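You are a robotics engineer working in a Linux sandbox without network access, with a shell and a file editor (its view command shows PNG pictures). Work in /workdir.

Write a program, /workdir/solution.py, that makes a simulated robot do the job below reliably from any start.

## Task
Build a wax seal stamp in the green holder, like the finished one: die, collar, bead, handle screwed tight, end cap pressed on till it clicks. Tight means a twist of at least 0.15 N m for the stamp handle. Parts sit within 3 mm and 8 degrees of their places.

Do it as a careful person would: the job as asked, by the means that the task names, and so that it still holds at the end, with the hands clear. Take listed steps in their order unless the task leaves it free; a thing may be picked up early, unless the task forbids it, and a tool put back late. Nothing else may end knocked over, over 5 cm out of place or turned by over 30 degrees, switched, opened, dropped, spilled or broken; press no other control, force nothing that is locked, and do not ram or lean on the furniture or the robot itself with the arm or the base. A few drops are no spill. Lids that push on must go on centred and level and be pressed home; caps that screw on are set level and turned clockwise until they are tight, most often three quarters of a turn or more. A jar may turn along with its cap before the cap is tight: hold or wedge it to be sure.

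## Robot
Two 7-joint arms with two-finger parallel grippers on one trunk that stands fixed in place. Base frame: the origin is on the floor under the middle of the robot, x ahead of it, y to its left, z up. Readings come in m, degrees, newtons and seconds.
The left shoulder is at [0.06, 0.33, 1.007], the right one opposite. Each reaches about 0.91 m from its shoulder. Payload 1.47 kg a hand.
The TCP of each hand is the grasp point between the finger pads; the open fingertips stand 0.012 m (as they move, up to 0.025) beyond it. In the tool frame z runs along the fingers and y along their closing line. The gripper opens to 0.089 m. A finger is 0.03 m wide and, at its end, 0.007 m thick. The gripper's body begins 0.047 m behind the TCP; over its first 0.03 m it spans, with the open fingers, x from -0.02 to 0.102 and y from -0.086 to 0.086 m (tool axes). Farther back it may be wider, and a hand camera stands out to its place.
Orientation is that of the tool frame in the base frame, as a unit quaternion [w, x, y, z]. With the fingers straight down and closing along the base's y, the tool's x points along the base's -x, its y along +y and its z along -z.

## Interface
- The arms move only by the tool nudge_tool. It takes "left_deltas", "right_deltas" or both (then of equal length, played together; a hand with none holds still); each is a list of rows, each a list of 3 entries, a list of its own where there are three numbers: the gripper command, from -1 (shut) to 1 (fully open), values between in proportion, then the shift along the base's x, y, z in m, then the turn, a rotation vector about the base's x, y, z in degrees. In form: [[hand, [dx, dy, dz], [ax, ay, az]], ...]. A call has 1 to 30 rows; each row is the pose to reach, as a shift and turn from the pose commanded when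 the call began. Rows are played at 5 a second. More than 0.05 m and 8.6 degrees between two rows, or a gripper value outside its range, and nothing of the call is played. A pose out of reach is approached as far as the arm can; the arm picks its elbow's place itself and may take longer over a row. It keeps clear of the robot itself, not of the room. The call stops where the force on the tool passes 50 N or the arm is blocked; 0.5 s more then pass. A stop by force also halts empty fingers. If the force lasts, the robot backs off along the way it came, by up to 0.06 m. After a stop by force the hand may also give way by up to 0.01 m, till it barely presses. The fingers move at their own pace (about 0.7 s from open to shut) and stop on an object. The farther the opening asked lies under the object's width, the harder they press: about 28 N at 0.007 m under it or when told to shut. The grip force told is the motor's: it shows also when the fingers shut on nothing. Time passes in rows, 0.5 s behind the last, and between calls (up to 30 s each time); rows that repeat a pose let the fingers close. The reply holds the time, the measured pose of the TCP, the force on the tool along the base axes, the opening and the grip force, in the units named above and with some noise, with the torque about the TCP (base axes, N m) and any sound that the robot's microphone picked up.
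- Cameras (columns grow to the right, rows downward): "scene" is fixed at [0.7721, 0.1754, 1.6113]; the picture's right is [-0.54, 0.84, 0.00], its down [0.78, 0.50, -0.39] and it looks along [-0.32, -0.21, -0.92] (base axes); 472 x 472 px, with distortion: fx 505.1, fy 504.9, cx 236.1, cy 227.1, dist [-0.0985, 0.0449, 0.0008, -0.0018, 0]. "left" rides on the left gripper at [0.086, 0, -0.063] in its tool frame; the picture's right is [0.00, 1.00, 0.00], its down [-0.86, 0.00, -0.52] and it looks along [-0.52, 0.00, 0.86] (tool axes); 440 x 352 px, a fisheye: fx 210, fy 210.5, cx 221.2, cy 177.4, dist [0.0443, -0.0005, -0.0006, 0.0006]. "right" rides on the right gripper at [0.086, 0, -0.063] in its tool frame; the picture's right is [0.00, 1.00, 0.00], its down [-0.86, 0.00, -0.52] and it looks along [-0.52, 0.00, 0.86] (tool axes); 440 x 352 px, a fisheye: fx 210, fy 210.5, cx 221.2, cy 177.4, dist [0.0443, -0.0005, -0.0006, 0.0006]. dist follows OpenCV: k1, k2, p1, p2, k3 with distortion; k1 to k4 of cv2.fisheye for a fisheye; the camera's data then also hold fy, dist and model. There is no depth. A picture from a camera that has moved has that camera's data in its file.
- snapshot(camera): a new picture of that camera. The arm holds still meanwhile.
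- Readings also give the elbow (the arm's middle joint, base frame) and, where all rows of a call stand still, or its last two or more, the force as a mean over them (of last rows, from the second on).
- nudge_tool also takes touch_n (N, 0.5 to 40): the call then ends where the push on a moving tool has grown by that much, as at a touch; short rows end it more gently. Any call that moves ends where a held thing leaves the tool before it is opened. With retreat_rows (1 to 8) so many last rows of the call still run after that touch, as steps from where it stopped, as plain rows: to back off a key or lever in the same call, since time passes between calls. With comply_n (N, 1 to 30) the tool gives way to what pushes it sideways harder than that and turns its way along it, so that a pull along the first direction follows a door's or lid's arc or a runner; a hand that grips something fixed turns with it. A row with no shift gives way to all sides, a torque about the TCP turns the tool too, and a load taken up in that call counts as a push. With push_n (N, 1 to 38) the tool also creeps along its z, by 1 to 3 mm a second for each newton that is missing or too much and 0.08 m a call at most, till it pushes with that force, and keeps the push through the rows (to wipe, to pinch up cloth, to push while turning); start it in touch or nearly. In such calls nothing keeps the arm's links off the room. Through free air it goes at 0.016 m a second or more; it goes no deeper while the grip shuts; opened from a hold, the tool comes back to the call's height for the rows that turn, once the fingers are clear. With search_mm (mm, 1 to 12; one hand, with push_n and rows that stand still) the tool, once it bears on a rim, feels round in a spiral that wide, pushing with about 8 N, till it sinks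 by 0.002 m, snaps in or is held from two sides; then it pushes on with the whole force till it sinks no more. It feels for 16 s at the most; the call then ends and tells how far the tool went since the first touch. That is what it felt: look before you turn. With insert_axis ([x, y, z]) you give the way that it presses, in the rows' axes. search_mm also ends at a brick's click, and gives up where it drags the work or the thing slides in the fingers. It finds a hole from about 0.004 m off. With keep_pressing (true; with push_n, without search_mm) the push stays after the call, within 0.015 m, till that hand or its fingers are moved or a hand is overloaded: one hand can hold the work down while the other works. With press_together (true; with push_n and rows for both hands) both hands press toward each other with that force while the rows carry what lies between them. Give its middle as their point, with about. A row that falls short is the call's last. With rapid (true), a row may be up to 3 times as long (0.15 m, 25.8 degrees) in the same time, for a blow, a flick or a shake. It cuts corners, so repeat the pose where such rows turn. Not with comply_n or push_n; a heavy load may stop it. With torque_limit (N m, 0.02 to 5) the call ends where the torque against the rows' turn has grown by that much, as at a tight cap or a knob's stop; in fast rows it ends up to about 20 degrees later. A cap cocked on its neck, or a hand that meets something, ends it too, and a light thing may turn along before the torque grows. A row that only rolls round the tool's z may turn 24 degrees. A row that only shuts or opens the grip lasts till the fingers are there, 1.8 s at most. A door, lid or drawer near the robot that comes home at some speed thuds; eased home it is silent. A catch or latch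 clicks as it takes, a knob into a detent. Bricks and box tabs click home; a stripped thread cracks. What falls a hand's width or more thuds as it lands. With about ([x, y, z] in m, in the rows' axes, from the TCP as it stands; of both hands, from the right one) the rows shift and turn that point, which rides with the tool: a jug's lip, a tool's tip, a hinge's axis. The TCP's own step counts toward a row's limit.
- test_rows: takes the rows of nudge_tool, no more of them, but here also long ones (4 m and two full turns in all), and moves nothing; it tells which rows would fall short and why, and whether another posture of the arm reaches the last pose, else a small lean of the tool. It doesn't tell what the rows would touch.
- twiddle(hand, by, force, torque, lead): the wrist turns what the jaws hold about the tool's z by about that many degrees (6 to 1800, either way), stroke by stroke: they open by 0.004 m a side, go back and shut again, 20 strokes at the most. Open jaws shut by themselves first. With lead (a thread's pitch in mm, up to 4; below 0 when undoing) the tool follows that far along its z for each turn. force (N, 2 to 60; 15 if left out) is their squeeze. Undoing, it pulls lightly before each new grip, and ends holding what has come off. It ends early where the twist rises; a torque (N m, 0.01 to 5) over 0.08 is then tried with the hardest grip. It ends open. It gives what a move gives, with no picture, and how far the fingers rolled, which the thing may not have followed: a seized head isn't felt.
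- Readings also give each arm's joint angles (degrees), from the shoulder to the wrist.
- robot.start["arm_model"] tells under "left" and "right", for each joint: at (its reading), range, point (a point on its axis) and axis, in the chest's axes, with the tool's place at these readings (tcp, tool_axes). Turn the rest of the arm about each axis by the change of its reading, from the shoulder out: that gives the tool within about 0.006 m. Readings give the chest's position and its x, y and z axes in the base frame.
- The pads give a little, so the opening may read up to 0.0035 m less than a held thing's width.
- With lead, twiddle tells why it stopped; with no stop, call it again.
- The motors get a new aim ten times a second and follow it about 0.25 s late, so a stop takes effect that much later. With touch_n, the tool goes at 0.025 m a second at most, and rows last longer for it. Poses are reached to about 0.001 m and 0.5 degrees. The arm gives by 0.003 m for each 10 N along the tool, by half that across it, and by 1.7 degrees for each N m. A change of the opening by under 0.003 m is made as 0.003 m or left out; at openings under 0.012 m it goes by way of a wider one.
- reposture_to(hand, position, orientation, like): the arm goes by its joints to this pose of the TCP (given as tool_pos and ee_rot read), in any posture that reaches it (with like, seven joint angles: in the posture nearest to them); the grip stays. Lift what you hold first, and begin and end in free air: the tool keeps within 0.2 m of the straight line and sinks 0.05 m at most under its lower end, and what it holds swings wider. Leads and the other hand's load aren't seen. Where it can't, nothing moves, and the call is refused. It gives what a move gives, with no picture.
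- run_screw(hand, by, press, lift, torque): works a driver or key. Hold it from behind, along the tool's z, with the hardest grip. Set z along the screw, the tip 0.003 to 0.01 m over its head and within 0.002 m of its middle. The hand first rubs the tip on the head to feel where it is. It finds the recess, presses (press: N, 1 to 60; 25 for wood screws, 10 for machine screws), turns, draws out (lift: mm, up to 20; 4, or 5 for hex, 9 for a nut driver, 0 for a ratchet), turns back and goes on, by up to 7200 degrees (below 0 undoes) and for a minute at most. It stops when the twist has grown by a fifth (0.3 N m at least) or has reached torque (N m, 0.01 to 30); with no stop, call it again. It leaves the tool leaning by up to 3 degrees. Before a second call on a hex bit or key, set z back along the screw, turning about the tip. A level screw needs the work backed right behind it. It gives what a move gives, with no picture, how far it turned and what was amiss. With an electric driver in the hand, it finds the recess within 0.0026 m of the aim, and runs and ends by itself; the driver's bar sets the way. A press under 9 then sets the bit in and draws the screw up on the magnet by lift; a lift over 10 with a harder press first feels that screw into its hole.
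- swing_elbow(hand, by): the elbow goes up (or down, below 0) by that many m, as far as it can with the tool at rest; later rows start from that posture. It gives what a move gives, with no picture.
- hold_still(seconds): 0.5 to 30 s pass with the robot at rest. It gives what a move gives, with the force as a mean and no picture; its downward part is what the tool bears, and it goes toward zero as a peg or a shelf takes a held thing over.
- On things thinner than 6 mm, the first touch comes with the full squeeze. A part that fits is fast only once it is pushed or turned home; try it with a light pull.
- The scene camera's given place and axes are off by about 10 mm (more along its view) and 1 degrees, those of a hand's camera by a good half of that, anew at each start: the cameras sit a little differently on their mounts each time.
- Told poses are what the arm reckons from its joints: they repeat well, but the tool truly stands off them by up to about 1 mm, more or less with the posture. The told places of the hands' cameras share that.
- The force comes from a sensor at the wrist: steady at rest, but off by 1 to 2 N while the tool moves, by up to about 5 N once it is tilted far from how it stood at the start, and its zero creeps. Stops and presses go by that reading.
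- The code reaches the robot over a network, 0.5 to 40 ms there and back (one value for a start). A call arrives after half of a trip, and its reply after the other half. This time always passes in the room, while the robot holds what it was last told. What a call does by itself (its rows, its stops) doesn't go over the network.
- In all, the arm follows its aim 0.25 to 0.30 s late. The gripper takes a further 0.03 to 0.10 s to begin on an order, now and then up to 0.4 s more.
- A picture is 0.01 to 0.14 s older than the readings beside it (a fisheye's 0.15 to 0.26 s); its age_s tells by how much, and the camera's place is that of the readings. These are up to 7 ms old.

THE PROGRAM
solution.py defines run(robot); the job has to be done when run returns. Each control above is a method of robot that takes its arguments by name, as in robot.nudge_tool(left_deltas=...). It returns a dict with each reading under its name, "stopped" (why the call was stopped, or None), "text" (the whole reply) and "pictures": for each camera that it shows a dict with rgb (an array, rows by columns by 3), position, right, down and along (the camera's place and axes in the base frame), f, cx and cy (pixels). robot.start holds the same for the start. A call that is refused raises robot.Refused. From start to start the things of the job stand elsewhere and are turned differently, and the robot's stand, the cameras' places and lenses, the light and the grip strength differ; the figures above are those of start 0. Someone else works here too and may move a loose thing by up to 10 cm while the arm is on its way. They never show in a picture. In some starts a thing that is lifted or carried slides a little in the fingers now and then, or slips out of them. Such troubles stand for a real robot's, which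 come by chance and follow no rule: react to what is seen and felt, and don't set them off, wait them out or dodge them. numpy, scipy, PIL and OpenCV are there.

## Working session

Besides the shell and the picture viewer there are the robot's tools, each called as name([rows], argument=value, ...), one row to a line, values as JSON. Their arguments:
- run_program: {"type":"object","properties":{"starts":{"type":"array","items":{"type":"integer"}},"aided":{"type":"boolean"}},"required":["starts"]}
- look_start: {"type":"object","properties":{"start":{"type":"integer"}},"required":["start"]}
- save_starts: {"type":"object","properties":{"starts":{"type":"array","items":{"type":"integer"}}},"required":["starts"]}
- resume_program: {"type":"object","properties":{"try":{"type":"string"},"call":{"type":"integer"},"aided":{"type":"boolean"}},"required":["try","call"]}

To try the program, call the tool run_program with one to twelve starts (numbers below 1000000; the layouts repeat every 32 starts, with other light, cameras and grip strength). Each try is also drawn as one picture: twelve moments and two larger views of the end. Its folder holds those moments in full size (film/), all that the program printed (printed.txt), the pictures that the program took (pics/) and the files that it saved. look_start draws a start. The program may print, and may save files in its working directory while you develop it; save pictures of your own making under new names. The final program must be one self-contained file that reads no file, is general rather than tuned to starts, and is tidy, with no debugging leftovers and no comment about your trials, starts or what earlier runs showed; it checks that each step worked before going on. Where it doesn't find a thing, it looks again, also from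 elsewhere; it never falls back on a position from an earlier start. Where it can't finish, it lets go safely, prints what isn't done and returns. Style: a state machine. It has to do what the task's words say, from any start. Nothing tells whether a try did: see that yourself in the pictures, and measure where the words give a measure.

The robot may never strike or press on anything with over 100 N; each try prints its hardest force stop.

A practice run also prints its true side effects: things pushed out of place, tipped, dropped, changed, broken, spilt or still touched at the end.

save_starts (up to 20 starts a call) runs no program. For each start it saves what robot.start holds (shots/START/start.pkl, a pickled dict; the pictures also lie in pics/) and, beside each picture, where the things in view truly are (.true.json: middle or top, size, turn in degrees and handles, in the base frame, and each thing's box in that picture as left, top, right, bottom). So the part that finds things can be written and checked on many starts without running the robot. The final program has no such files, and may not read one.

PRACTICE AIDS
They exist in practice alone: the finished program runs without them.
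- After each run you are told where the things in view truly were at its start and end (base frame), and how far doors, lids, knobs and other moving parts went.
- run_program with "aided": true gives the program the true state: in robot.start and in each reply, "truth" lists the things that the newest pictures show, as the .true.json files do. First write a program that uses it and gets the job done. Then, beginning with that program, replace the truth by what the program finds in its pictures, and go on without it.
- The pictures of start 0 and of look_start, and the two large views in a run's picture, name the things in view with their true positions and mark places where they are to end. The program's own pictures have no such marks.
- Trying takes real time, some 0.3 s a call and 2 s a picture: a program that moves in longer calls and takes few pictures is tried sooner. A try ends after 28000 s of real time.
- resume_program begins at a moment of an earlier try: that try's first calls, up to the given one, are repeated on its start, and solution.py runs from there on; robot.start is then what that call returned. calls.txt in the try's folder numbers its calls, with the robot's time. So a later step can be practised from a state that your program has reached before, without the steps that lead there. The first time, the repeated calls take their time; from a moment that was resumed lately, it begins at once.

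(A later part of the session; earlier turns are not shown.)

```bash
cd /workdir; wc -l src/*.py dev/*.py; cat dev/build.sh; cat src/a_geo.py src/b_shapes.py
```

```text
    76 src/a_geo.py
   177 src/b_shapes.py
   301 src/c_vision.py
   138 src/d_arm.py
   193 src/e_plan.py
   432 src/f_job.py
    15 dev/al.py
    63 dev/ba.py
    62 dev/base.py
    38 dev/c1.py
    32 dev/cam.py
    31 dev/e1.py
    20 dev/e10.py
    37 dev/e2.py
    74 dev/e3.py
    35 dev/e4.py
    13 dev/e5.py
    69 dev/e6.py
    18 dev/e7.py
    16 dev/e8.py
    39 dev/e9.py
    25 dev/env.py
    25 dev/fell.py
     9 dev/g.py
    70 dev/h.py
    18 dev/h2.py
    58 dev/h3.py
    22 dev/lg.py
    10 dev/list.py
    11 dev/mont.py
    21 dev/prof.py
    14 dev/prof2.py
    55 dev/rec.py
    25 dev/sab.py
    15 dev/show.py
    14 dev/t1.py
    18 dev/t10.py
    11 dev/t11.py
    12 dev/t2.py
    43 dev/t3.py
     8 dev/t4.py
    27 dev/t5.py
    17 dev/t6.py
    10 dev/t7.py
    13 dev/t8.py
     7 dev/t9.py
    90 dev/vis0.py
     8 dev/z.py
  2535 total
#!/bin/bash
cd /workdir
if [ "$1" = final ]; then cat src/[a-f]_*.py > solution.py; else
(cat src/[a-f]_*.py; python3 - <<'P'
import re
s=open('/workdir/src/f_job.py').read()
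print('STATES =',re.findall(r'def (\w+)\(self\):',s[s.index('---- states'):]) and [n for n in re.findall(r'def (\w+)\(self\):',s[s.index('---- states'):]) if n not in ('base','foot')])
P
cat dev/rec.py) > solution.py; fi
python3 -c "import ast;ast.parse(open('/workdir/solution.py').read())"
from collections import Counter, namedtuple

import cv2
import numpy as np
from scipy import ndimage
from scipy.spatial.transform import Rotation

MM = 0.001
UP = np.array([0.0, 0.0, 1.0])


# ---------------------------------------------------------------- geometry

def unit(v):
    return v / (np.linalg.norm(v, axis=-1, keepdims=True) + 1e-12)


def wrap(degrees, period=360.0):
    return (degrees + period / 2) % period - period / 2


def turn(rotvec):
    return Rotation.from_rotvec(rotvec).as_matrix()


def pose(position, rotation=None):
    T = np.eye(4)
    T[:3, 3] = position
    if rotation is not None:
        T[:3, :3] = rotation
    return T


def inverse(T):
    return pose(-T[:3, 3] @ T[:3, :3], T[:3, :3].T)


def apply(T, points):
    return points @ T[:3, :3].T + T[:3, 3]


def shifted(T, shift):
    return pose(T[:3, 3] + shift, T[:3, :3])


def euler(yaw, pitch=0.0, roll=0.0):
    return Rotation.from_euler("ZYX", [yaw, pitch, roll], degrees=True).as_matrix()


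def hand_rotation(heading, tilt=0.0, lean=0.0):
    """Fingers down, camera toward `heading`; `tilt` swings them toward the camera, `lean` sideways."""
    return euler(heading, -tilt, 180.0 + lean)


def hand_angles(T):
    yaw, pitch, roll = Rotation.from_matrix(T[:3, :3]).as_euler("ZYX", degrees=True)
    return np.array([yaw, -pitch, wrap(roll - 180.0)])


def bearing(v):
    return np.degrees(np.arctan2(v[1], v[0]))


def gap(a, b):
    """Distance and angle between two poses."""
    angle = Rotation.from_matrix(a[:3, :3] @ b[:3, :3].T).magnitude()
    return np.linalg.norm(a[:3, 3] - b[:3, 3]), np.degrees(angle)


def between(a, b, step):
    """Even steps from pose a to pose b, each at most `step` and 7 degrees; a itself is left out."""
    distance, angle = gap(a, b)
    count = int(max(distance / step, angle / 7)) + 1
    swing = Rotation.from_matrix(b[:3, :3] @ a[:3, :3].T).as_rotvec()
    return [pose(a[:3, 3] * (1 - s) + b[:3, 3] * s, turn(swing * s) @ a[:3, :3]) for s in np.arange(1, count + 1) / count]


# ---------------------------------------------------------------- shapes
# An outline is an array with one row per point: place (3), tangent (3), outward normal (3) and
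# kind of edge.

CREASE, RIM, BORE = 0, 1, 2


class Block:
    """A square block on the z axis, with or without a square pocket. Sizes in mm."""

    def __init__(self, colour, half, low, high, pocket=0.0):
        self.colour = colour
        self.half = np.array([half, half, (high - low) / 2]) * MM
        self.middle = UP * (high + low) / 2 * MM
        self.pocket = pocket * MM

    def holds(self, points, margin=0.0):
        d = np.abs(points - self.middle)
        inside = (d < self.half + margin).all(-1)
        if self.pocket:
            inside &= d[..., :2].max(-1) > self.pocket - margin
        return inside

    def outline(self, eye):
        rows, axes, eye = [], np.eye(3), eye - self.middle

        def line(through, along, reach, normal, silhouette):
            for t in np.linspace(-reach, reach, int(reach / (2 * MM)) + 2):
                rows.append(np.r_[self.middle + through + t * along, along, normal, silhouette])

        for a in range(3):
            b, c = (a + 1) % 3, (a + 2) % 3
            for sb, sc in ((1, 1), (1, -1), (-1, 1), (-1, -1)):
                sees_b, sees_c = sb * eye[b] > self.half[b], sc * eye[c] > self.half[c]
                normal = sb * axes[b] + sc * axes[c]
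                if sees_b or sees_c:
                    line(normal * self.half, axes[a], self.half[a] - 2 * MM, normal, sees_b != sees_c)
        for a, side in ((0, 1), (0, -1), (1, 1), (1, -1)) if self.pocket else ():
            line(side * self.pocket * axes[1 - a] + self.half * UP, axes[a], self.pocket - 2 * MM, UP, CREASE)
        return np.array(rows)

    def surface(self):
        ticks = [np.linspace(-h, h, int(h / (4 * MM)) + 2) for h in self.half]
        return np.stack(np.meshgrid(*ticks), -1).reshape(-1, 3) + self.middle


class Lathe:
    """A turned body on the z axis, from (radius, height) pairs in mm, with or without a bore."""

    def __init__(self, colour, profile, bore=0.0):
        self.colour = colour
        self.profile = np.array(profile, float) * MM
        self.bore = bore * MM

    def radius(self, height):
        return np.interp(height, self.profile[:, 1], self.profile[:, 0])

    def holds(self, points, margin=0.0):
        r, z = np.hypot(points[..., 0], points[..., 1]), points[..., 2]
        between = (z > self.profile[0, 1] - margin) & (z < self.profile[-1, 1] + margin)
        return between & (r < self.radius(z) + margin)

    @staticmethod
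    def rows(place, angle, tangent, normal, silhouette):
        """Outline rows from vectors given as (radial, round, up) at each angle."""
        c, s = np.cos(angle), np.sin(angle)
        columns = [k for v in (place, tangent, normal) for k in (v[0] * c - v[1] * s, v[0] * s + v[1] * c, v[2])]
        return np.stack(np.broadcast_arrays(*columns, silhouette), -1).reshape(-1, 10)

    def outline(self, eye):
        p = np.vstack([[0, self.profile[0, 1]], self.profile, [0, self.profile[-1, 1]]])
        step = np.diff(p, axis=0)
        normal = unit(np.c_[step[:, 1], -step[:, 0]])
        away, toward = np.hypot(eye[0], eye[1]), np.arctan2(eye[1], eye[0])
        limit = normal[:, 0] * p[:-1, 0] - normal[:, 1] * (eye[2] - p[:-1, 1])
        angle = np.linspace(0, 2 * np.pi, 40, endpoint=False)
        facing = normal[:, :1] * away * np.cos(angle) > limit[:, None]
        parts = []
        for j in range(1, len(step)):
            before, after = normal[j - 1], normal[j]
            if before[0] * after[1] > before[1] * after[0]:
                rim = facing[j - 1] != facing[j]
                keep = rim | (facing[j] & (before @ after < 0.3))
                mean = before + after
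                parts.append(self.rows((p[j, 0], 0, p[j, 1]), angle[keep] + toward, (0, 1, 0),
                                       (mean[0], 0, mean[1]), rim[keep]))
        for j in np.flatnonzero(normal[:, 0] * away > np.abs(limit)):
            count = max(1, int(np.linalg.norm(step[j]) / (1.5 * MM)))
            q = p[j] + step[j] * ((np.arange(count) + 0.5) / count)[:, None]
            sides = toward + np.array([[-1], [1]]) * np.arccos(limit[j] / (normal[j, 0] * away))
            parts.append(self.rows((q[:, 0], 0, q[:, 1]), sides, (-normal[j, 1], 0, normal[j, 0]),
                                   (normal[j, 0], 0, normal[j, 1]), RIM))
        for height, side in ((p[0, 1], -1), (p[-1, 1], 1)) if self.bore else ():
            if side * (eye[2] - height) > 0:
                parts.append(self.rows((self.bore, 0, height), angle, (0, 1, 0), (-1, 0, 0), BORE))
        return np.vstack(parts)

    def surface(self):
        low, high = self.profile[[0, -1], 1]
        z = np.linspace(low, high, int((high - low) / (5 * MM)) + 2)[:, None]
        angle = np.linspace(0, 2 * np.pi, 12, endpoint=False)
        return self.rows((self.radius(z), 0, z), angle, UP, UP, 0)[:, :3]


SOLIDS = {
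    "holder": [Block("green", 42.2, 3, 21), Block("green", 23.3, 21, 26.4, pocket=13.3)],
    "die": [Block("brass", 12.1, 0, 12.6), Lathe("brass", [(3.7, 12.6), (3.7, 47.7), (2.8, 48.7)])],
    "collar": [Lathe("steel", [(10.5, 0), (10.5, 1.8), (9.4, 2.9), (9.4, 9.2), (10.5, 10.3), (10.5, 12.1)], bore=3.9)],
    "bead": [Lathe("blue", [(8, 0), (11, 1.7), (12.3, 4.2), (12.8, 6.8), (12.5, 9.2), (11.3, 11.4), (8, 13.1)], bore=3.9)],
    "handle": [Lathe("brown", [(10.4, 0), (10.4, 4.4), (9.6, 5.4), (9.6, 11.2), (10.7, 12.7), (10.7, 15), (7.8, 17),
                               (7.6, 19.5), (8.5, 26.3), (10.3, 30.2), (13.2, 34), (15.4, 37.5), (15.8, 42),
                               (15.6, 49), (14.9, 52)]),
               Lathe("brown", [(5.5, 52), (5.5, 58)])],
    "cap": [Lathe("brass", [(13.1, 0), (13.1, 8.8), (11.9, 10.4)])],
}
ORDER = ["die", "collar", "bead", "handle", "cap"]
SEAT = {"die": 22 * MM, "collar": 34.6 * MM, "bead": 46.8 * MM, "handle": 60 * MM, "cap": 112 * MM}


class Thing:
    """A rigid thing and where it is: a single part, or a stamp that is stacked from `parts`."""

    def __init__(self, name, where=None, parts=ORDER):
        self.name, self.pose = name, where
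        if name in SOLIDS:
            self.solids = [(s, 0.0) for s in SOLIDS[name]]
        else:
            self.solids = [(s, SEAT[part] - SEAT["die"]) for part in parts for s in SOLIDS[part]]
        self.points = np.vstack([s.surface() + UP * z for s, z in self.solids])
        self.height = self.points[:, 2].max()
        self.square = isinstance(self.solids[0][0], Block)

    @property
    def upright(self):
        return self.pose[2, 2] > 0.9

    @property
    def inverted(self):
        return self.pose[2, 2] < -0.9

    @property
    def middle(self):
        return apply(self.pose, UP * self.height / 2)

    def holds(self, points, margin=0.0):
        local = apply(inverse(self.pose), points)
        return np.any([s.holds(local - UP * z, margin) for s, z in self.solids], 0)

    def outline(self, eye):
        """The outline in the base frame, and each point's colour."""
        eye = apply(inverse(self.pose), eye)
        parts = [s.outline(eye - UP * z) + np.r_[0, 0, z, np.zeros(7)] for s, z in self.solids]
        colours = np.concatenate([[s.colour] * len(p) for (s, _), p in zip(self.solids, parts)])
        rows = np.vstack(parts)
        rows[:, :9] = (rows[:, :9].reshape(-1, 3) @ self.pose[:3, :3].T).reshape(-1, 9)
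        rows[:, :3] += self.pose[:3, 3]
        return rows, colours


def fingertip(opening):
    """How far the fingertips stand beyond the TCP."""
    return np.interp(opening, [0.032, 0.045, 0.06, 0.089], [0.0248, 0.0232, 0.021, 0.012])


def gripper_boxes(opening):
    """Low and high corners of boxes round the hand, in the tool frame; the fingers come first."""
    y, tip = opening / 2 / MM, fingertip(opening) / MM
    sided = [((-16, y, tip - 13), (16, y + 7, tip)), ((-16, y, tip - 45), (16, y + 15, tip - 13)),
             ((-20, y, -62), (20, y + 30, tip - 38)), ((-20, 0, -75), (20, y + 50, tip - 52))]
    boxes = [box for low, high in sided
             for box in ((low, high), ((low[0], -high[1], low[2]), (high[0], -low[1], high[2])))]
    boxes += [((-22, -55, -80), (22, 55, -47)), ((-38, -55, -190), (38, 55, -70)),
              ((-62, -30, -130), (0, 30, -86)), ((0, -20, -110), (120, 20, -58)),
              ((-120, -120, -320), (120, 120, -190))]
    return np.array(boxes).transpose(1, 0, 2) * MM
```

```bash
cd /workdir; cat src/c_vision.py
```

```text
# ---------------------------------------------------------------- vision

def ramp(x, low, high):
    return np.clip((x - low) / (high - low), 0, 1)


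class View:
    """One picture of a hand camera. `mount` is that camera's correction, shared by all its views."""

    def __init__(self, picture, mount, tool, opening):
        u, _, vt = np.linalg.svd(np.array([picture["right"], picture["down"], picture["along"]], float).T)
        self.told = pose(picture["position"], u @ vt)
        self.mount, self.tool, self.opening = mount, tool, opening
        self.focal = np.array([picture["f"], picture["fy"]])
        self.centre = np.array([picture["cx"], picture["cy"]])
        self.lens = np.r_[picture["dist"][3::-1], 1.0]
        self.rgb = np.asarray(picture["rgb"], np.float32)
        self.light, self.colours = self.classify()

    @property
    def camera(self):
        return self.told @ pose(self.mount[:3], turn(self.mount[3:]))

    def project(self, points):
        q = apply(inverse(self.camera), points)
        r = np.hypot(q[..., 0], q[..., 1]) + 1e-12
        angle = np.arctan2(r, q[..., 2])
        return q[..., :2] * (angle * np.polyval(self.lens, angle ** 2) / r)[..., None] * self.focal + self.centre

    @staticmethod
    def sample(image, uv, how=cv2.INTER_LINEAR):
        grid = uv.reshape(len(uv), -1, 2).astype(np.float32)
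        values = cv2.remap(image, grid, None, how, borderMode=cv2.BORDER_REPLICATE)
        return values.reshape(uv.shape[:-1] + image.shape[2:])

    def classify(self):
        """Each pixel's log brightness and how well it fits each material; the commonest grey is taken as white."""
        log = np.log(cv2.GaussianBlur(self.rgb, (0, 0), 0.6) + 8)
        red, light, blue = log[..., 0] - log[..., 1], log[..., 1].copy(), log[..., 2] - log[..., 1]
        grey = (np.hypot(red, blue) < 0.18) & (self.rgb[..., 1] > 45) & (self.rgb[..., 1] < 220)
        if grey.any():
            red, light, blue = (channel - np.median(channel[grey]) for channel in (red, light, blue))
        busy = cv2.morphologyEx(light, cv2.MORPH_GRADIENT, np.ones((3, 3)))
        tint = ndimage.maximum_filter(np.hypot(red, blue), 3)
        return light, {
                "green": ramp(-red - blue, 0.06, 0.16) * ramp(-red, 0.02, 0.08) * ramp(-blue, -0.16, -0.1),
                "blue": ramp(blue - red, 0.2, 0.5) * ramp(blue, 0.08, 0.16),
                "brass": ramp(-blue - 1.75 * red, 0.03, 0.18) * ramp(red, -0.08, -0.02) * ramp(-blue, 0.15, 0.35),
                "brown": ramp(red, 0.12, 0.25) * ramp(1.4 * red + blue, -0.03, 0.08),
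                "steel": ramp(busy, 0.12, 0.5) * ramp(-tint, -0.4, -0.25),
                "table": ramp(-np.hypot(red, blue), -0.16, -0.1) * ramp(light, -0.7, -0.5) * ramp(-light, -0.45, -0.3)}

    def shows(self, points, margin=MM):
        """Which points lie in the picture and are not behind the robot's own fingers."""
        uv = self.project(points)
        size = np.array(self.rgb.shape[1::-1])
        framed = ((uv > 4) & (uv < size - [5, 28])).all(-1) & (np.linalg.norm(uv - self.centre, axis=-1) < 228)
        back = inverse(self.tool)
        eye, ends = apply(back, self.camera[:3, 3]), apply(back, points)
        low, high = gripper_boxes(self.opening)[:, :8]
        for corner_a, corner_b in zip(low - margin, high + margin):
            a, b = (corner_a - eye) / (ends - eye + 1e-12), (corner_b - eye) / (ends - eye + 1e-12)
            framed &= np.minimum(a, b).max(-1).clip(0) > np.maximum(a, b).min(-1).clip(None, 1)
        return framed


class Outline:
    """The part of a thing's outline that one view can see, with its course in the picture."""

    def __init__(self, thing, view, others=()):
        eye = view.camera[:3, 3]
        rows, colours = thing.outline(eye)
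        rows, colours = (a[view.shows(rows[:, :3])] for a in (rows, colours))
        ray = unit(eye - rows[:, :3])
        march = rows[:, None, :3] + ray[:, None] * np.arange(MM, 0.09, MM)[:, None]
        clear = ~thing.holds(march, -0.3 * MM).any(1)
        for other in others:
            if other is not thing and np.linalg.norm(other.middle - thing.middle) < 0.12:
                clear &= ~other.holds(march, -0.3 * MM if other.name == "holder" else 0.7 * MM).any(1)
        rows, ray, self.colour = rows[clear], ray[clear], colours[clear]
        self.points, kind = rows[:, :3], rows[:, 9]
        self.uv = view.project(self.points)
        self.jacobian = jacobian = np.stack([view.project(self.points + d) - self.uv for d in np.eye(3) * 1e-5], -1) / 1e-5
        self.along = unit(np.einsum("nij,nj->ni", jacobian, rows[:, 3:6]))
        self.across = self.along[:, ::-1] * [1, -1]
        self.slope = np.einsum("ni,nij->nj", self.across, jacobian)
        sign = np.where((self.slope * rows[:, 6:9]).sum(1) < 0, -1, 1)[:, None]
        self.across, self.slope = self.across * sign, self.slope * sign
        beside = self.points + unit(self.slope) * 1.5 * MM
        behind = beside[:, None] - ray[:, None] * np.arange(0, 0.06, 2 * MM)[:, None]
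        self.outer = (kind == RIM) & ~thing.holds(behind).any(1)
        self.telling = self.outer | ((self.colour == "steel") & (kind == BORE))
        self.trust = np.where(self.outer | (kind == BORE), 1.0, 0.4)
        self.view = view

    def border(self, inside, outside):
        """How much each point's material ends between two places of the picture (one row of places per point).

        Steel has no colour of its own, so any step in brightness counts for it that is sharper than a shadow's.
        """
        values = np.zeros(inside.shape[:-1])
        for colour in set(self.colour):
            mine = self.colour == colour
            image = self.view.light if colour == "steel" else self.view.colours[colour]
            a, b, c, d = (self.view.sample(image, inside[mine] * (1 - s) + outside[mine] * s) for s in (0, 1, 1.25, 2.25))
            values[mine] = ramp(np.abs(a - b) - np.abs(c - d), 0.03, 0.18) if colour == "steel" else a - b
        return values

    def contrast(self, shifts, spread):
        """For each shift of the thing: how well the picture shows a border all along its outline."""
        uv = self.uv[:, None] + np.einsum("nij,kj->nki", self.jacobian, shifts)
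        pixels = np.where(self.colour == "steel", 1.0, (np.linalg.norm(self.slope, axis=1) * spread).clip(1.5))
        step = (self.across * pixels[:, None])[:, None]
        return self.border(uv - step, uv + step)[self.telling].mean(0)

    def edges(self, reach):
        """For each point: how many pixels outward the nearest fitting edge lies, and its weight."""
        ticks = np.arange(-reach - 2, reach + 2.01, 0.25)
        line = self.uv[:, None] + self.across[:, None] * ticks[:, None]
        rgb = np.mean([self.view.sample(self.view.rgb, line + k * self.along[:, None], cv2.INTER_CUBIC)
                       for k in (-1, 0, 1)], 0)
        strength = np.linalg.norm(rgb[:, 10:-6] - rgb[:, 6:-10], axis=-1)
        leaving = self.border(line[:, :-16], line[:, 16:]).clip(0)
        fitting = np.where(self.telling[:, None], leaving + (0.15 if reach < 4 else 0), 1.0 if reach < 4 else 0)
        ticks, point = ticks[8:-8], np.arange(len(line))
        best = (np.sqrt(strength) * fitting * np.exp(-0.5 * (ticks / reach) ** 2)).argmax(1)
        near = (best[:, None] + np.arange(-4, 5)).clip(0, len(ticks) - 1)
        peak = strength[point[:, None], near]
        peak = (peak - 0.6 * peak.max(1, keepdims=True)).clip(0) + 1e-9
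        weight = ramp(strength[point, best], 4, 20) * fitting[point, best].clip(0, 1) * self.trust
        return (ticks[near] * peak).sum(1) / peak.sum(1), weight


WORK_X, WORK_Y, CELL = (0.40, 0.92), (-0.6, 0.6), 3 * MM
# For each thing: its telltale colour, the height on its axis where that shows, and the size of the patch, in mm.
TELLTALE = {"holder": ("green", 20, 85), "sample": ("brass", 98, 26), "die": ("brass", 8, 25),
            "collar": ("steel", 9, 16), "bead": ("blue", 8, 25), "handle": ("brown", 41, 32), "cap": ("brass", 8, 25)}
# The tilts of its axis at which each thing can come to rest.
PITCHES = {"holder": (0,), "sample": (0,), "die": (0, 90, 104), "collar": (0, 90), "bead": (0, 90), "handle": (82, 0),
           "cap": (0, 90)}
ON_TABLE = np.diag([0.03, 0.03, 0, 0, 0, 1.0])
MOUNT_SPREAD = np.diag([0.006] * 3 + [0.012] * 3)


def fit(freedom, views, others=(), reaches=(5, 3, 2, 2), mounts=()):
    """Moves things, and the given camera mounts, till their outlines lie on the pictures' edges.

    `freedom` maps each thing to a matrix whose columns are the motions (shift, rotation vector) that
    it may well have made.
    """
    things = list(freedom)
    total = np.zeros(6 * (len(things) + len(mounts)))
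    for k, mount in enumerate(mounts, len(things)):
        total[6 * k:6 * k + 6] = np.linalg.solve(MOUNT_SPREAD, mount)
    for reach in reaches:
        slopes, misses, weights = [np.zeros((0, len(total)))], [[]], [[]]
        for view in views:
            camera = view.camera
            for i, thing in enumerate(things):
                line = Outline(thing, view, others)
                if not len(line.points):
                    continue
                J = np.zeros((len(line.points), len(total)))
                J[:, 6 * i:6 * i + 6] = np.c_[line.slope, np.cross(line.points - thing.middle, line.slope)] @ freedom[thing]
                for k, mount in enumerate(mounts, len(things)):
                    if mount is view.mount:
                        swing = np.cross(line.points - camera[:3, 3], line.slope)
                        J[:, 6 * k:6 * k + 6] = -np.c_[line.slope @ camera[:3, :3], swing @ camera[:3, :3]] @ MOUNT_SPREAD
                miss, weight = line.edges(reach)
                slopes.append(J), misses.append(miss), weights.append(weight)
        J, miss, weight = np.vstack(slopes), np.concatenate(misses), np.concatenate(weights)
        step = np.zeros(len(total))
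        for scale in np.geomspace(reach, max(0.4, reach / 5), 6):
            w = weight / (1 + ((miss - J @ step) / scale) ** 2)
            step = np.linalg.solve(J.T @ (J * w[:, None]) + np.eye(len(step)), J.T @ (w * miss) - total)
        total += step
        for thing, part in zip(things, step.reshape(-1, 6)):
            motion, middle = freedom[thing] @ part, thing.middle
            thing.pose = pose(middle + motion[:3], turn(motion[3:])) @ shifted(thing.pose, -middle)
        for mount, part in zip(mounts, step.reshape(-1, 6)[len(things):]):
            mount += MOUNT_SPREAD @ part


def likeness(thing, views, others=(), shifts=np.zeros((1, 3))):
    """From 0 to 1 for each shift: how well the views show the thing there. NaN if none could show it."""
    total, weight = np.zeros(len(shifts)), 0.0
    for view in views:
        line = Outline(thing, view, others)
        if line.telling.sum() >= 8:
            w = line.telling.sum() * np.linalg.norm(line.slope, axis=1).mean()
            total += w * line.contrast(shifts, (5 if thing.name == "holder" else 1.6) * MM)
            weight += w
    return total / weight if weight else total + np.nan


def resting(thing, place, yaw, pitch):
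    """The pose of a thing at rest with its telltale over `place`, whose z is that of the support."""
    R = euler(yaw, pitch)
    x, y, _ = R @ UP * TELLTALE[thing.name][1] * MM
    return pose(place - [x, y, (thing.points @ R[2]).min() if pitch else 0.0], R)


class Table:
    """The table top as a grid of places, with each one's distance from the edge and the clutter."""

    def __init__(self, views, height):
        x, y = np.meshgrid(np.arange(*WORK_X, CELL), np.arange(*WORK_Y, CELL))
        self.height, self.grid = height, np.dstack([x, y, np.full_like(x, height)])
        seen = np.array([v.shows(self.grid, 3 * MM) for v in views])
        bare = np.array([v.sample(v.colours["table"], v.project(self.grid)) for v in views])
        top = ndimage.binary_fill_holes((bare * seen).sum(0) > 0.55 * seen.sum(0).clip(1))
        self.room = self.depth(top)
        self.usable = self.depth(ndimage.distance_transform_edt(~top) * CELL < 0.05) > 0.058
        roomy = self.room[::6, ::6] > 0.035
        self.bare = self.grid[::6, ::6][roomy], self.room[::6, ::6][roomy]

    @staticmethod
    def depth(region):
        return ndimage.distance_transform_edt(np.pad(region, 1))[1:-1, 1:-1] * CELL

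    def around(self, place, radius):
        return self.usable & (np.linalg.norm((self.grid - place)[..., :2], axis=-1) < radius)

    def support(self, others):
        """The grid, raised where the holder stands on it."""
        grid = self.grid.copy()
        for holder in (t for t in others if t.name == "holder"):
            for (block, _), margin in zip(holder.solids, (0, 5 * MM)):
                under = np.abs(apply(inverse(holder.pose), grid)[..., :2]).max(-1) < block.half[0] + margin
                grid[under, 2] = self.height + block.middle[2] + block.half[2]
        return grid


def candidates(thing, pitch, views, table, others, region):
    """The places in a region of the table where the views agree on the thing's telltale colour."""
    colour, along, size = TELLTALE[thing.name]
    height = apply(resting(thing, UP * 0, 0, pitch), UP * along * MM)[2]
    grid = table.support(others) + UP * height
    total, weight = np.zeros((2,) + grid.shape[:2])
    for view in views:
        ray = view.camera[:3, 3] - grid
        w = view.shows(grid, 3 * MM) * (unit(ray)[..., 2] / np.linalg.norm(ray, axis=-1) * 0.3) ** 2
        total += w * view.sample(view.colours[colour], view.project(grid))
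        weight += w
    fused = total / (weight + 0.05)
    response = ndimage.gaussian_filter(fused, size / 12) - ndimage.gaussian_filter(fused, size / 4)
    peaks = (response == ndimage.maximum_filter(response, 7)) & (response > 0.05) & region
    places = grid[peaks][np.argsort(-response[peaks])]
    return [p - UP * height for p in places if not any(o.holds(p, 3 * MM) for o in others)][:5]


def reversed_cap(cap, view):
    """Whether the view shows the smooth underside where the cap's engraved top should be, or the other way round."""
    top = (view.camera[:3, 3] - cap.middle) @ cap.pose[:3, 2] > 0
    angle = np.linspace(0, 2 * np.pi, 48)[:, None]
    ring = np.dstack([np.cos(angle), np.sin(angle), 0 * angle]) * np.arange(7.5, 11.1, 0.5)[:, None] * MM
    points = apply(cap.pose, ring + UP * cap.height * top)
    light = view.sample(view.light, view.project(points))
    rough = np.median(np.abs(light - ndimage.uniform_filter(light, (5, 8))))
    print("   rough", round(float(rough), 3))
    return (rough > 0.03) != top


def glitter(thing, views):
    """From 0 to 1: whether the thing's middle is as bright and restless as steel, unlike a shadow or a dark corner."""
    core = apply(thing.pose, thing.points) * 0.5 + thing.middle * 0.5
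    busy = np.mean([v.sample(v.colours["steel"], v.project(core)).mean() for v in views])
    light = np.mean([np.percentile(v.sample(v.light, v.project(core)), 80) for v in views])
    return ramp(busy, 0.1, 0.3) * ramp(light, -1.0, -0.6)


def settle(name, pitch, place, views, others):
    """Turns and shifts a thing that rests near a place till it fits the views best: (likeness, thing)."""
    ticks = np.arange(-6, 7) * {"holder": 2.5, "collar": 1.0}.get(name, 1.3) * MM
    shifts = np.array([[x, y, 0] for x in ticks for y in ticks])
    thing, trials, fits = Thing(name), [], [(0.0, 0, None)]
    for yaw in range(0, (360 if thing.height > 0.02 else 180) if pitch else 90 if thing.square else 1, 10):
        thing.pose = resting(thing, place, yaw, pitch)
        scores = np.nan_to_num(likeness(thing, views[:3], others, shifts))
        trials.append((scores.max(), yaw, shifted(thing.pose, shifts[scores.argmax()])))
    for score, yaw, thing.pose in sorted(trials)[-3 if name == "collar" else -1:]:
        if score > 0.15:
            fit({thing: ON_TABLE}, views, others, reaches=(1.5, 1.5) if name == "collar" else (4, 3, 2))
            if not any(o.holds(apply(thing.pose, thing.points), -3 * MM).any() for o in others):
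                score = np.nan_to_num(likeness(thing, views, others)[0]) * (glitter(thing, views) if name == "collar" else 1)
                fits.append((score, yaw + 1, thing.pose))
    score, _, thing.pose = max(fits)
    return score, thing


def find(name, views, table, others, region):
    """The best fitting pose of a thing at rest in a region of the table: (likeness, thing)."""
    found = [(0.0, None)]
    for pitch in PITCHES[name]:
        for place in candidates(Thing(name), pitch, views, table, others, region):
            close = sorted((v for v in views if v.shows(place[None] + UP * 0.01, 8 * MM)[0]),
                           key=lambda v: np.linalg.norm(v.camera[:3, 3] - place))
            if len(close) > 1:
                found.append(settle(name, pitch, place, close[:5], others))
    return max(found, key=lambda f: f[0])
```

```bash
cd /workdir; cat src/d_arm.py src/e_plan.py
```

```text
# ---------------------------------------------------------------- arms

FULL_OPENING = 0.089
ARM_LENGTH, WRIST_BEHIND, WRIST_ASIDE = 0.649, 0.247, 0.076
EASY_POSTURE = [0, -20, 0, 125, 0, 75, 0]
CAMERA = np.array([0.086, 0, -0.063])


class Trouble(Exception):
    """A step didn't go as it was meant to."""


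class Arm:
    """One arm with its gripper and camera. `readings` is shared by both arms."""

    def __init__(self, robot, readings, name, side):
        self.robot, self.readings, self.name, self.side = robot, readings, name, side
        self.shoulder = np.add(readings["chest position"], readings["arm_model"][name]["point"][0])
        self.home = pose([0.40, 0.42 * side, 1.03], hand_rotation(0))
        self.mount, self.offset = np.zeros(6), np.zeros(3)
        self.opening, self.commanded = FULL_OPENING, self.pose

    @property
    def pose(self):
        """The measured tool pose, shifted to agree with the told place of the camera."""
        w, x, y, z = self.readings[self.name + "_ee_rot"]
        return pose(self.offset + self.readings[self.name + "_tool_pos"], Rotation.from_quat([x, y, z, w]).as_matrix())

    @property
    def width(self):
        return self.readings[self.name + "_grip_width"]

    def call(self, control, goal=None, **arguments):
        """Runs a control that moves the arm, and keeps track of the pose that is then commanded."""
        reply = getattr(self.robot, control)(**arguments)
        self.readings.update(reply)
        arrived = goal is not None and not reply["stopped"] and np.less(gap(self.pose, goal), (2 * MM, 1)).all()
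        self.commanded = goal if arrived else self.pose
        return reply

    def look(self):
        picture = self.robot.snapshot(camera=self.name)["pictures"][self.name]
        change = picture["position"] - apply(self.pose, CAMERA)
        self.offset, self.commanded = self.offset + change, shifted(self.commanded, change)
        return View(picture, self.mount, self.pose, self.width)

    def slack(self, T):
        """How much farther the arm could stretch at this tool pose."""
        x, y, z = apply(inverse(T), self.shoulder) + UP * WRIST_BEHIND
        return ARM_LENGTH - np.hypot(np.hypot(x, y) - WRIST_ASIDE, z)

    def within_reach(self, T, slack):
        """The pose, drawn in toward the shoulder till the arm has that much slack."""
        inward = unit((self.shoulder - T[:3, 3]) * [1, 1, 0])
        for _ in range(150):
            if self.slack(T) < slack:
                T = shifted(T, inward * 2 * MM)
        return T

    def outward(self, point):
        return bearing(point - self.shoulder)

    def angles(self, T):
        """Heading, tilt and lean, the heading counted so that it never passes the shoulder's side."""
        angles, outward = hand_angles(T), self.outward(T[:3, 3])
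        angles[0] = outward + wrap(angles[0] - outward)
        return angles

    def route(self, start, goal, height):
        """Poses from start up to `height`, across and down to goal, drawn in where out of reach."""
        a, b = self.angles(start), self.angles(goal)
        way = []
        for s in np.linspace(0, 1, int(np.abs(b - a).max() / 30) + 2):
            T = pose(start[:3, 3] * (1 - s) + goal[:3, 3] * s, hand_rotation(*(a + s * (b - a))))
            T[2, 3] = max(T[2, 3], height)
            way.append(self.within_reach(T, min(0.008, self.slack(start), self.slack(goal)) - 1e-4))
        return way + [goal]

    def rows(self, poses):
        start, rows, before = self.commanded, [], np.zeros(3)
        for T in poses:
            vector = Rotation.from_matrix(T[:3, :3] @ start[:3, :3].T).as_rotvec(degrees=True)
            before = min(vector, vector - 360 * unit(vector), key=lambda v: np.linalg.norm(v - before))
            rows.append([2 * self.opening / FULL_OPENING - 1, (T[:3, 3] - start[:3, 3]).tolist(), before.tolist()])
        return {self.name + "_deltas": rows}

    def can_follow(self, way):
        return "would fall short" not in self.robot.test_rows(**self.rows(way))["text"]

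    def follow(self, way, step=0.03, rest=3, **guard):
        """Moves through the poses. Returns the last reply, whose "stopped" tells why it ended early."""
        poses, here, heading = [], self.commanded, np.zeros(3)
        for T in way:
            course = T[:3, 3] - here[:3, 3]
            if poses and unit(course) @ heading < 0.7:
                poses.append(here)
            poses += between(here, T, step)
            here, heading = T, unit(course)
        poses += [here] * rest
        while poses:
            count = len(poses) if len(poses) <= 30 else min(30, len(poses) - rest - 1)
            if np.any(np.greater(gap(self.commanded, poses[0]), (0.045, 8.4))):
                raise Trouble("the %s arm fell short of its way" % self.name)
            reply = self.call("nudge_tool", poses[count - 1], **self.rows(poses[:count]), **guard)
            poses = [] if reply["stopped"] else poses[count:]
        return reply

    def go(self, way, step=0.03):
        """Moves through free air and checks that the hand has arrived."""
        reply = self.follow(way, step)
        distance, angle = gap(self.pose, way[-1])
        if reply["stopped"] or distance > 0.004 or angle > 2:
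            raise Trouble(reply["stopped"] or "the %s arm fell short" % self.name)

    def feel(self, T, force, step=MM):
        """Moves toward the pose till the tool meets `force`. Returns the reply."""
        course = unit((T - self.commanded)[:3, 3])
        reply = self.follow([T], step, rest=1, touch_n=force)
        if "row's line" in (reply["stopped"] or ""):
            self.commanded = shifted(T, course * (course @ (self.pose - T)[:3, 3]))
        return reply

    def grip(self, opening):
        self.opening = float(np.clip(opening, 0, FULL_OPENING))
        self.follow([self.commanded], rest=2)

    def go_home(self, height):
        """Parks the arm at its own side, in an easy posture."""
        if gap(self.pose, self.home)[0] > 0.01:
            self.follow(self.route(self.commanded, self.home, height))
        if np.abs(np.subtract(self.readings[self.name + "_joint angles"], EASY_POSTURE)).max() > 50:
            self.reposture()

    def reposture(self):
        x, y, z, w = Rotation.from_matrix(self.home[:3, :3]).as_quat()
        self.call("reposture_to", hand=self.name, position=self.home[:3, 3].tolist(),
                  orientation=[w, x, y, z], like=EASY_POSTURE)

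# ---------------------------------------------------------------- planning

# For each part, in mm: the height on its axis where the pads take it, its width there, and how far
# the fingertips may reach past that point.
HOLDS = {"die": (36, 7.4, 13), "collar": (6.5, 20.5, 6), "bead": (6.8, 25.6, 6), "handle": (44.5, 31.6, 16.5),
         "cap": (6.2, 26.3, 6)}
LYING_DIE_HOLD, INVERTED_CAP_HOLD = (6.3, 24.2, 6), (1.5, 26.3, 6)
# The height above the table at which each part first meets the work, and at which it comes to rest.
ENTRY = {"die": 26.8 * MM, "collar": 71 * MM, "bead": 71 * MM, "handle": 71 * MM, "cap": 118 * MM}
REST = dict(SEAT, handle=65 * MM, cap=113.3 * MM)
HOVER = 35 * MM
VIEW_GAP, VIEW_BACK = 18 * MM, 10 * MM
HEADINGS = np.arange(-135, 136, 15)

Plan = namedtuple("Plan", "arm angles place aim")


def hold_on(thing):
    if thing.name == "die" and not thing.upright:
        return np.array(LYING_DIE_HOLD) * MM
    return np.array(INVERTED_CAP_HOLD if thing.inverted else HOLDS[thing.name]) * MM


def opening_for(thing):
    return hold_on(thing)[1] + 16 * MM


def obstacle_points(things):
    """Points on the things, with all the room beneath them filled in."""
    points = [apply(t.pose, t.points) for t in things]
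    points += [p - UP * drop for t, p in zip(things, points) if t.height > 0.05 for drop in (0.02, 0.04)]
    return np.vstack(points)


def box_distance(points, T, low, high):
    local = apply(inverse(T), points)[:, None]
    return np.linalg.norm(np.maximum(low - local, local - high).clip(0), axis=-1).min()


def lowest(T, low, high):
    """The height of the lowest corner of boxes that are given in the frame T."""
    return T[2, 3] + np.minimum(low * T[2, :3], high * T[2, :3]).sum(-1).min()


def strain(arm, T, opening, obstacles, table):
    """How awkward a tool pose is for an arm; infinite if it is out of reach or would touch something."""
    slack = arm.slack(T)
    twist = abs(arm.angles(T)[0] - arm.outward(T[:3, 3]))
    if slack < 0.5 * MM or twist > 140:
        return np.inf
    low, high = gripper_boxes(opening)
    room = box_distance(obstacles, T, low, high)
    if room < 3 * MM or lowest(T, low[4:], high[4:]) < table + 8 * MM:
        return np.inf
    return (twist / 100) ** 2 + 2 * ramp(-slack, -0.03, 0) ** 2 + 6 * ramp(-room, -0.022, 0) ** 2


def grasp_pose(thing, heading, tilt, lean):
    """The tool pose that takes the thing with the fingertips just clear of its support, or None."""
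    height, width, past = hold_on(thing)
    R = turn(np.radians(lean) * thing.pose[:3, 2]) @ hand_rotation(heading, tilt)
    aside = -np.clip(0.42 * tilt + (0 if thing.upright else 6), -11, 11) * MM if height < 0.01 else 0.0
    T = pose(apply(thing.pose, UP * height) - R @ [aside, 0, fingertip(width) - past], R)
    low, high = np.hstack([gripper_boxes(w)[:, :4] for w in (width, opening_for(thing))])
    support = apply(thing.pose, thing.points)[:, 2].min()
    back = max(0.0, support + 1.5 * MM - lowest(T, low, high)) / -R[2, 2]
    return shifted(T, -R[:, 2] * back) if past - back > 2 * MM else None


def grasps(thing, arm):
    """All the ways to take a thing, as (cost, (heading, tilt, lean))."""
    if thing.upright or thing.inverted:
        tilts = (0, 8, 15, 20, 25, 30) if thing.upright else (-22, 0, 15, 30)
        return [(t / 12 + (t / 20) ** 2, (arm.outward(thing.middle) + h, t, 0)) for h in HEADINGS for t in tilts]
    return [(abs(lean) / 8 + (t / 40) ** 2, (bearing(thing.pose[:3, 2]) + flip, t, lean))
            for flip in (0, 180) for t in range(-45, 46, 5) for lean in (0, -10, 10, -20, 20)]


def slant(hold):
    """The tilt of the tool at which a thing, held at the pose `hold` in the tool frame, is upright."""
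    return np.degrees(np.arctan2(hold[0, 2], -hold[2, 2]))


def placing_pose(hold, foot, heading, tilt=None):
    """The tool pose that brings a held thing's foot to `foot`, upright unless a tilt is given."""
    R = hand_rotation(heading, slant(hold) if tilt is None else tilt)
    return pose(foot - R @ hold[:3, 3], R)


def square_heading(hold, holder, heading):
    """The heading nearest to the given one at which the held die lines up with the pocket."""
    die = placing_pose(hold, UP, heading) @ hold
    return heading + wrap(bearing(holder.pose[:3, 0]) - bearing(die[:3, 0]), 90)


class Planner:
    """Chooses arm, grasp and destination for a part: onto the stamp if it can, else a step toward that."""

    def __init__(self, job, thing):
        self.job, self.thing, self.table = job, thing, job.table.height
        self.opening = opening_for(thing)
        self.holder = job.things["holder"]
        self.all = obstacle_points(job.others(thing.name))
        self.loose = obstacle_points([t for t in job.others(thing.name) if t.name not in ("holder", "stamp")])
        self.known = {}

    def strain(self, arm, T, lift, obstacles):
        """The strain of a pose that is reached from `lift` above."""
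        key = (arm.name, T.round(3).tobytes())
            clear = arm.slack(shifted(T, UP * lift)) > 0.5 * MM
            self.known[key] = strain(arm, T, self.opening, obstacles, self.table) if clear else np.inf

    def picks(self):
        found, underside = [], apply(self.thing.pose, self.thing.points)[:, 2].min()
        around = self.all[self.all[:, 2] > underside + MM]
        for arm in self.job.arms:
            for cost, angles in grasps(self.thing, arm):
                T = grasp_pose(self.thing, *angles)
                if T is not None:
                    found.append((cost + self.strain(arm, T, HOVER, around), arm, angles, T))
        return sorted((f for f in found if f[0] < np.inf), key=lambda f: f[0])

    def spots(self):
        """A few free places from which the builder's arm can take a part, as (cost, place)."""
        places, room = self.job.table.bare
        free = np.linalg.norm(places[:, None, :2] - self.all[:, :2], axis=-1).min(1)
        reach = np.linalg.norm((places - self.job.builder.shoulder)[:, :2], axis=1)
        cost = (3 * ramp(-room, -0.09, -0.035) ** 2 + 5 * ramp(-free, -0.1, -0.03) ** 2 + 5 * ramp(reach, 0.62, 0.69)
                + 3 * np.linalg.norm(places - self.thing.middle, axis=1))
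        chosen = []
        for i in np.argsort(cost):
            if free[i] > 0.035 and reach[i] < 0.69 and all(np.linalg.norm(places[i] - p) > 0.05 for _, p in chosen):
                chosen.append((cost[i], places[i]))
        return chosen[:7]

    def onto_stamp(self, arm, hold, tilt):
        name = self.thing.name
        if not self.thing.upright or (name == "handle" and tilt):
            return
        foot = self.holder.pose[:3, 3] + UP * REST[name]
        headings = arm.outward(foot) + HEADINGS
        if name == "die":
            headings = {round(square_heading(hold, self.holder, h), 1) for h in headings}
        for heading in headings:
            T = placing_pose(hold, foot, heading)
            yield self.strain(arm, T, ENTRY[name] + VIEW_GAP - REST[name], self.loose), T

    def stood_on_table(self, arm, hold, tilt):
        """Stands the thing up; a squat one is let go leaning, and drops onto its foot by itself."""
        wanted = slant(hold)
        tilt = np.clip(wanted, -50, 62) if self.thing.name == "handle" else np.clip(wanted, -30, 52)
        for cost, place in self.free if abs(wanted - tilt) <= (0 if self.thing.name == "handle" else 40) else ():
            for heading in arm.outward(place) + HEADINGS[1::2]:
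                T = self.touching(hold, place, heading, tilt)
                yield cost + (tilt / 40) ** 2 + self.strain(arm, T, HOVER, self.all), T

    def laid_on_table(self, arm, hold, tilt):
        """Lays the thing on its side, placed and turned so that it can be stood up from there."""
        tilt += 84 if self.thing.inverted and tilt < 0 else 0
        laid = Thing(self.thing.name)
        for cost, place in self.free if not self.thing.upright else ():
            for heading in arm.outward(place) + HEADINGS[1::2]:
                T = self.touching(hold, place, heading, tilt)
                laid.pose = T @ hold
                if self.strain(arm, T, HOVER, self.all) < np.inf:
                    again = grasp_pose(laid, heading if laid.inverted else bearing(laid.pose[:3, 2]),
                                       -25 if laid.name == "handle" else -22 if laid.inverted else 0, 0)
                    later = np.inf if again is None else min(self.strain(a, again, HOVER, self.all) for a in self.job.arms)
                    yield cost + self.strain(arm, T, HOVER, self.all) + later + 20 * laid.inverted, T

    def touching(self, hold, place, heading, tilt):
        """The tool pose at which the held thing, or else a fingertip, meets the table at `place`."""
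        T = placing_pose(hold @ pose(UP * self.thing.height / 2), place, heading, tilt)
        fingers = gripper_boxes(hold_on(self.thing)[1])[:, :4]
        return shifted(T, UP * (self.table - min(apply(T @ hold, self.thing.points)[:, 2].min(), lowest(T, *fingers))))

    def plans(self):
        """Plans, the best first."""
        picks, self.free = self.picks(), self.spots()
        for aim, places in (("mount", self.onto_stamp), ("stand", self.stood_on_table), ("lay", self.laid_on_table)):
            plans, usable = [], 0
            for cost, arm, angles, T in picks:
                options = sorted(places(arm, inverse(T) @ self.thing.pose, angles[1]), key=lambda o: o[0])
                options = [o for o in options[:3] if o[0] < np.inf]
                plans += [(cost + more, Plan(arm, angles, place, aim)) for more, place in options]
                usable += bool(options)
                if usable >= (60 if aim == "mount" else 12):
                    break
            yield from (plan for _, plan in sorted(plans, key=lambda p: p[0])[:14])
```

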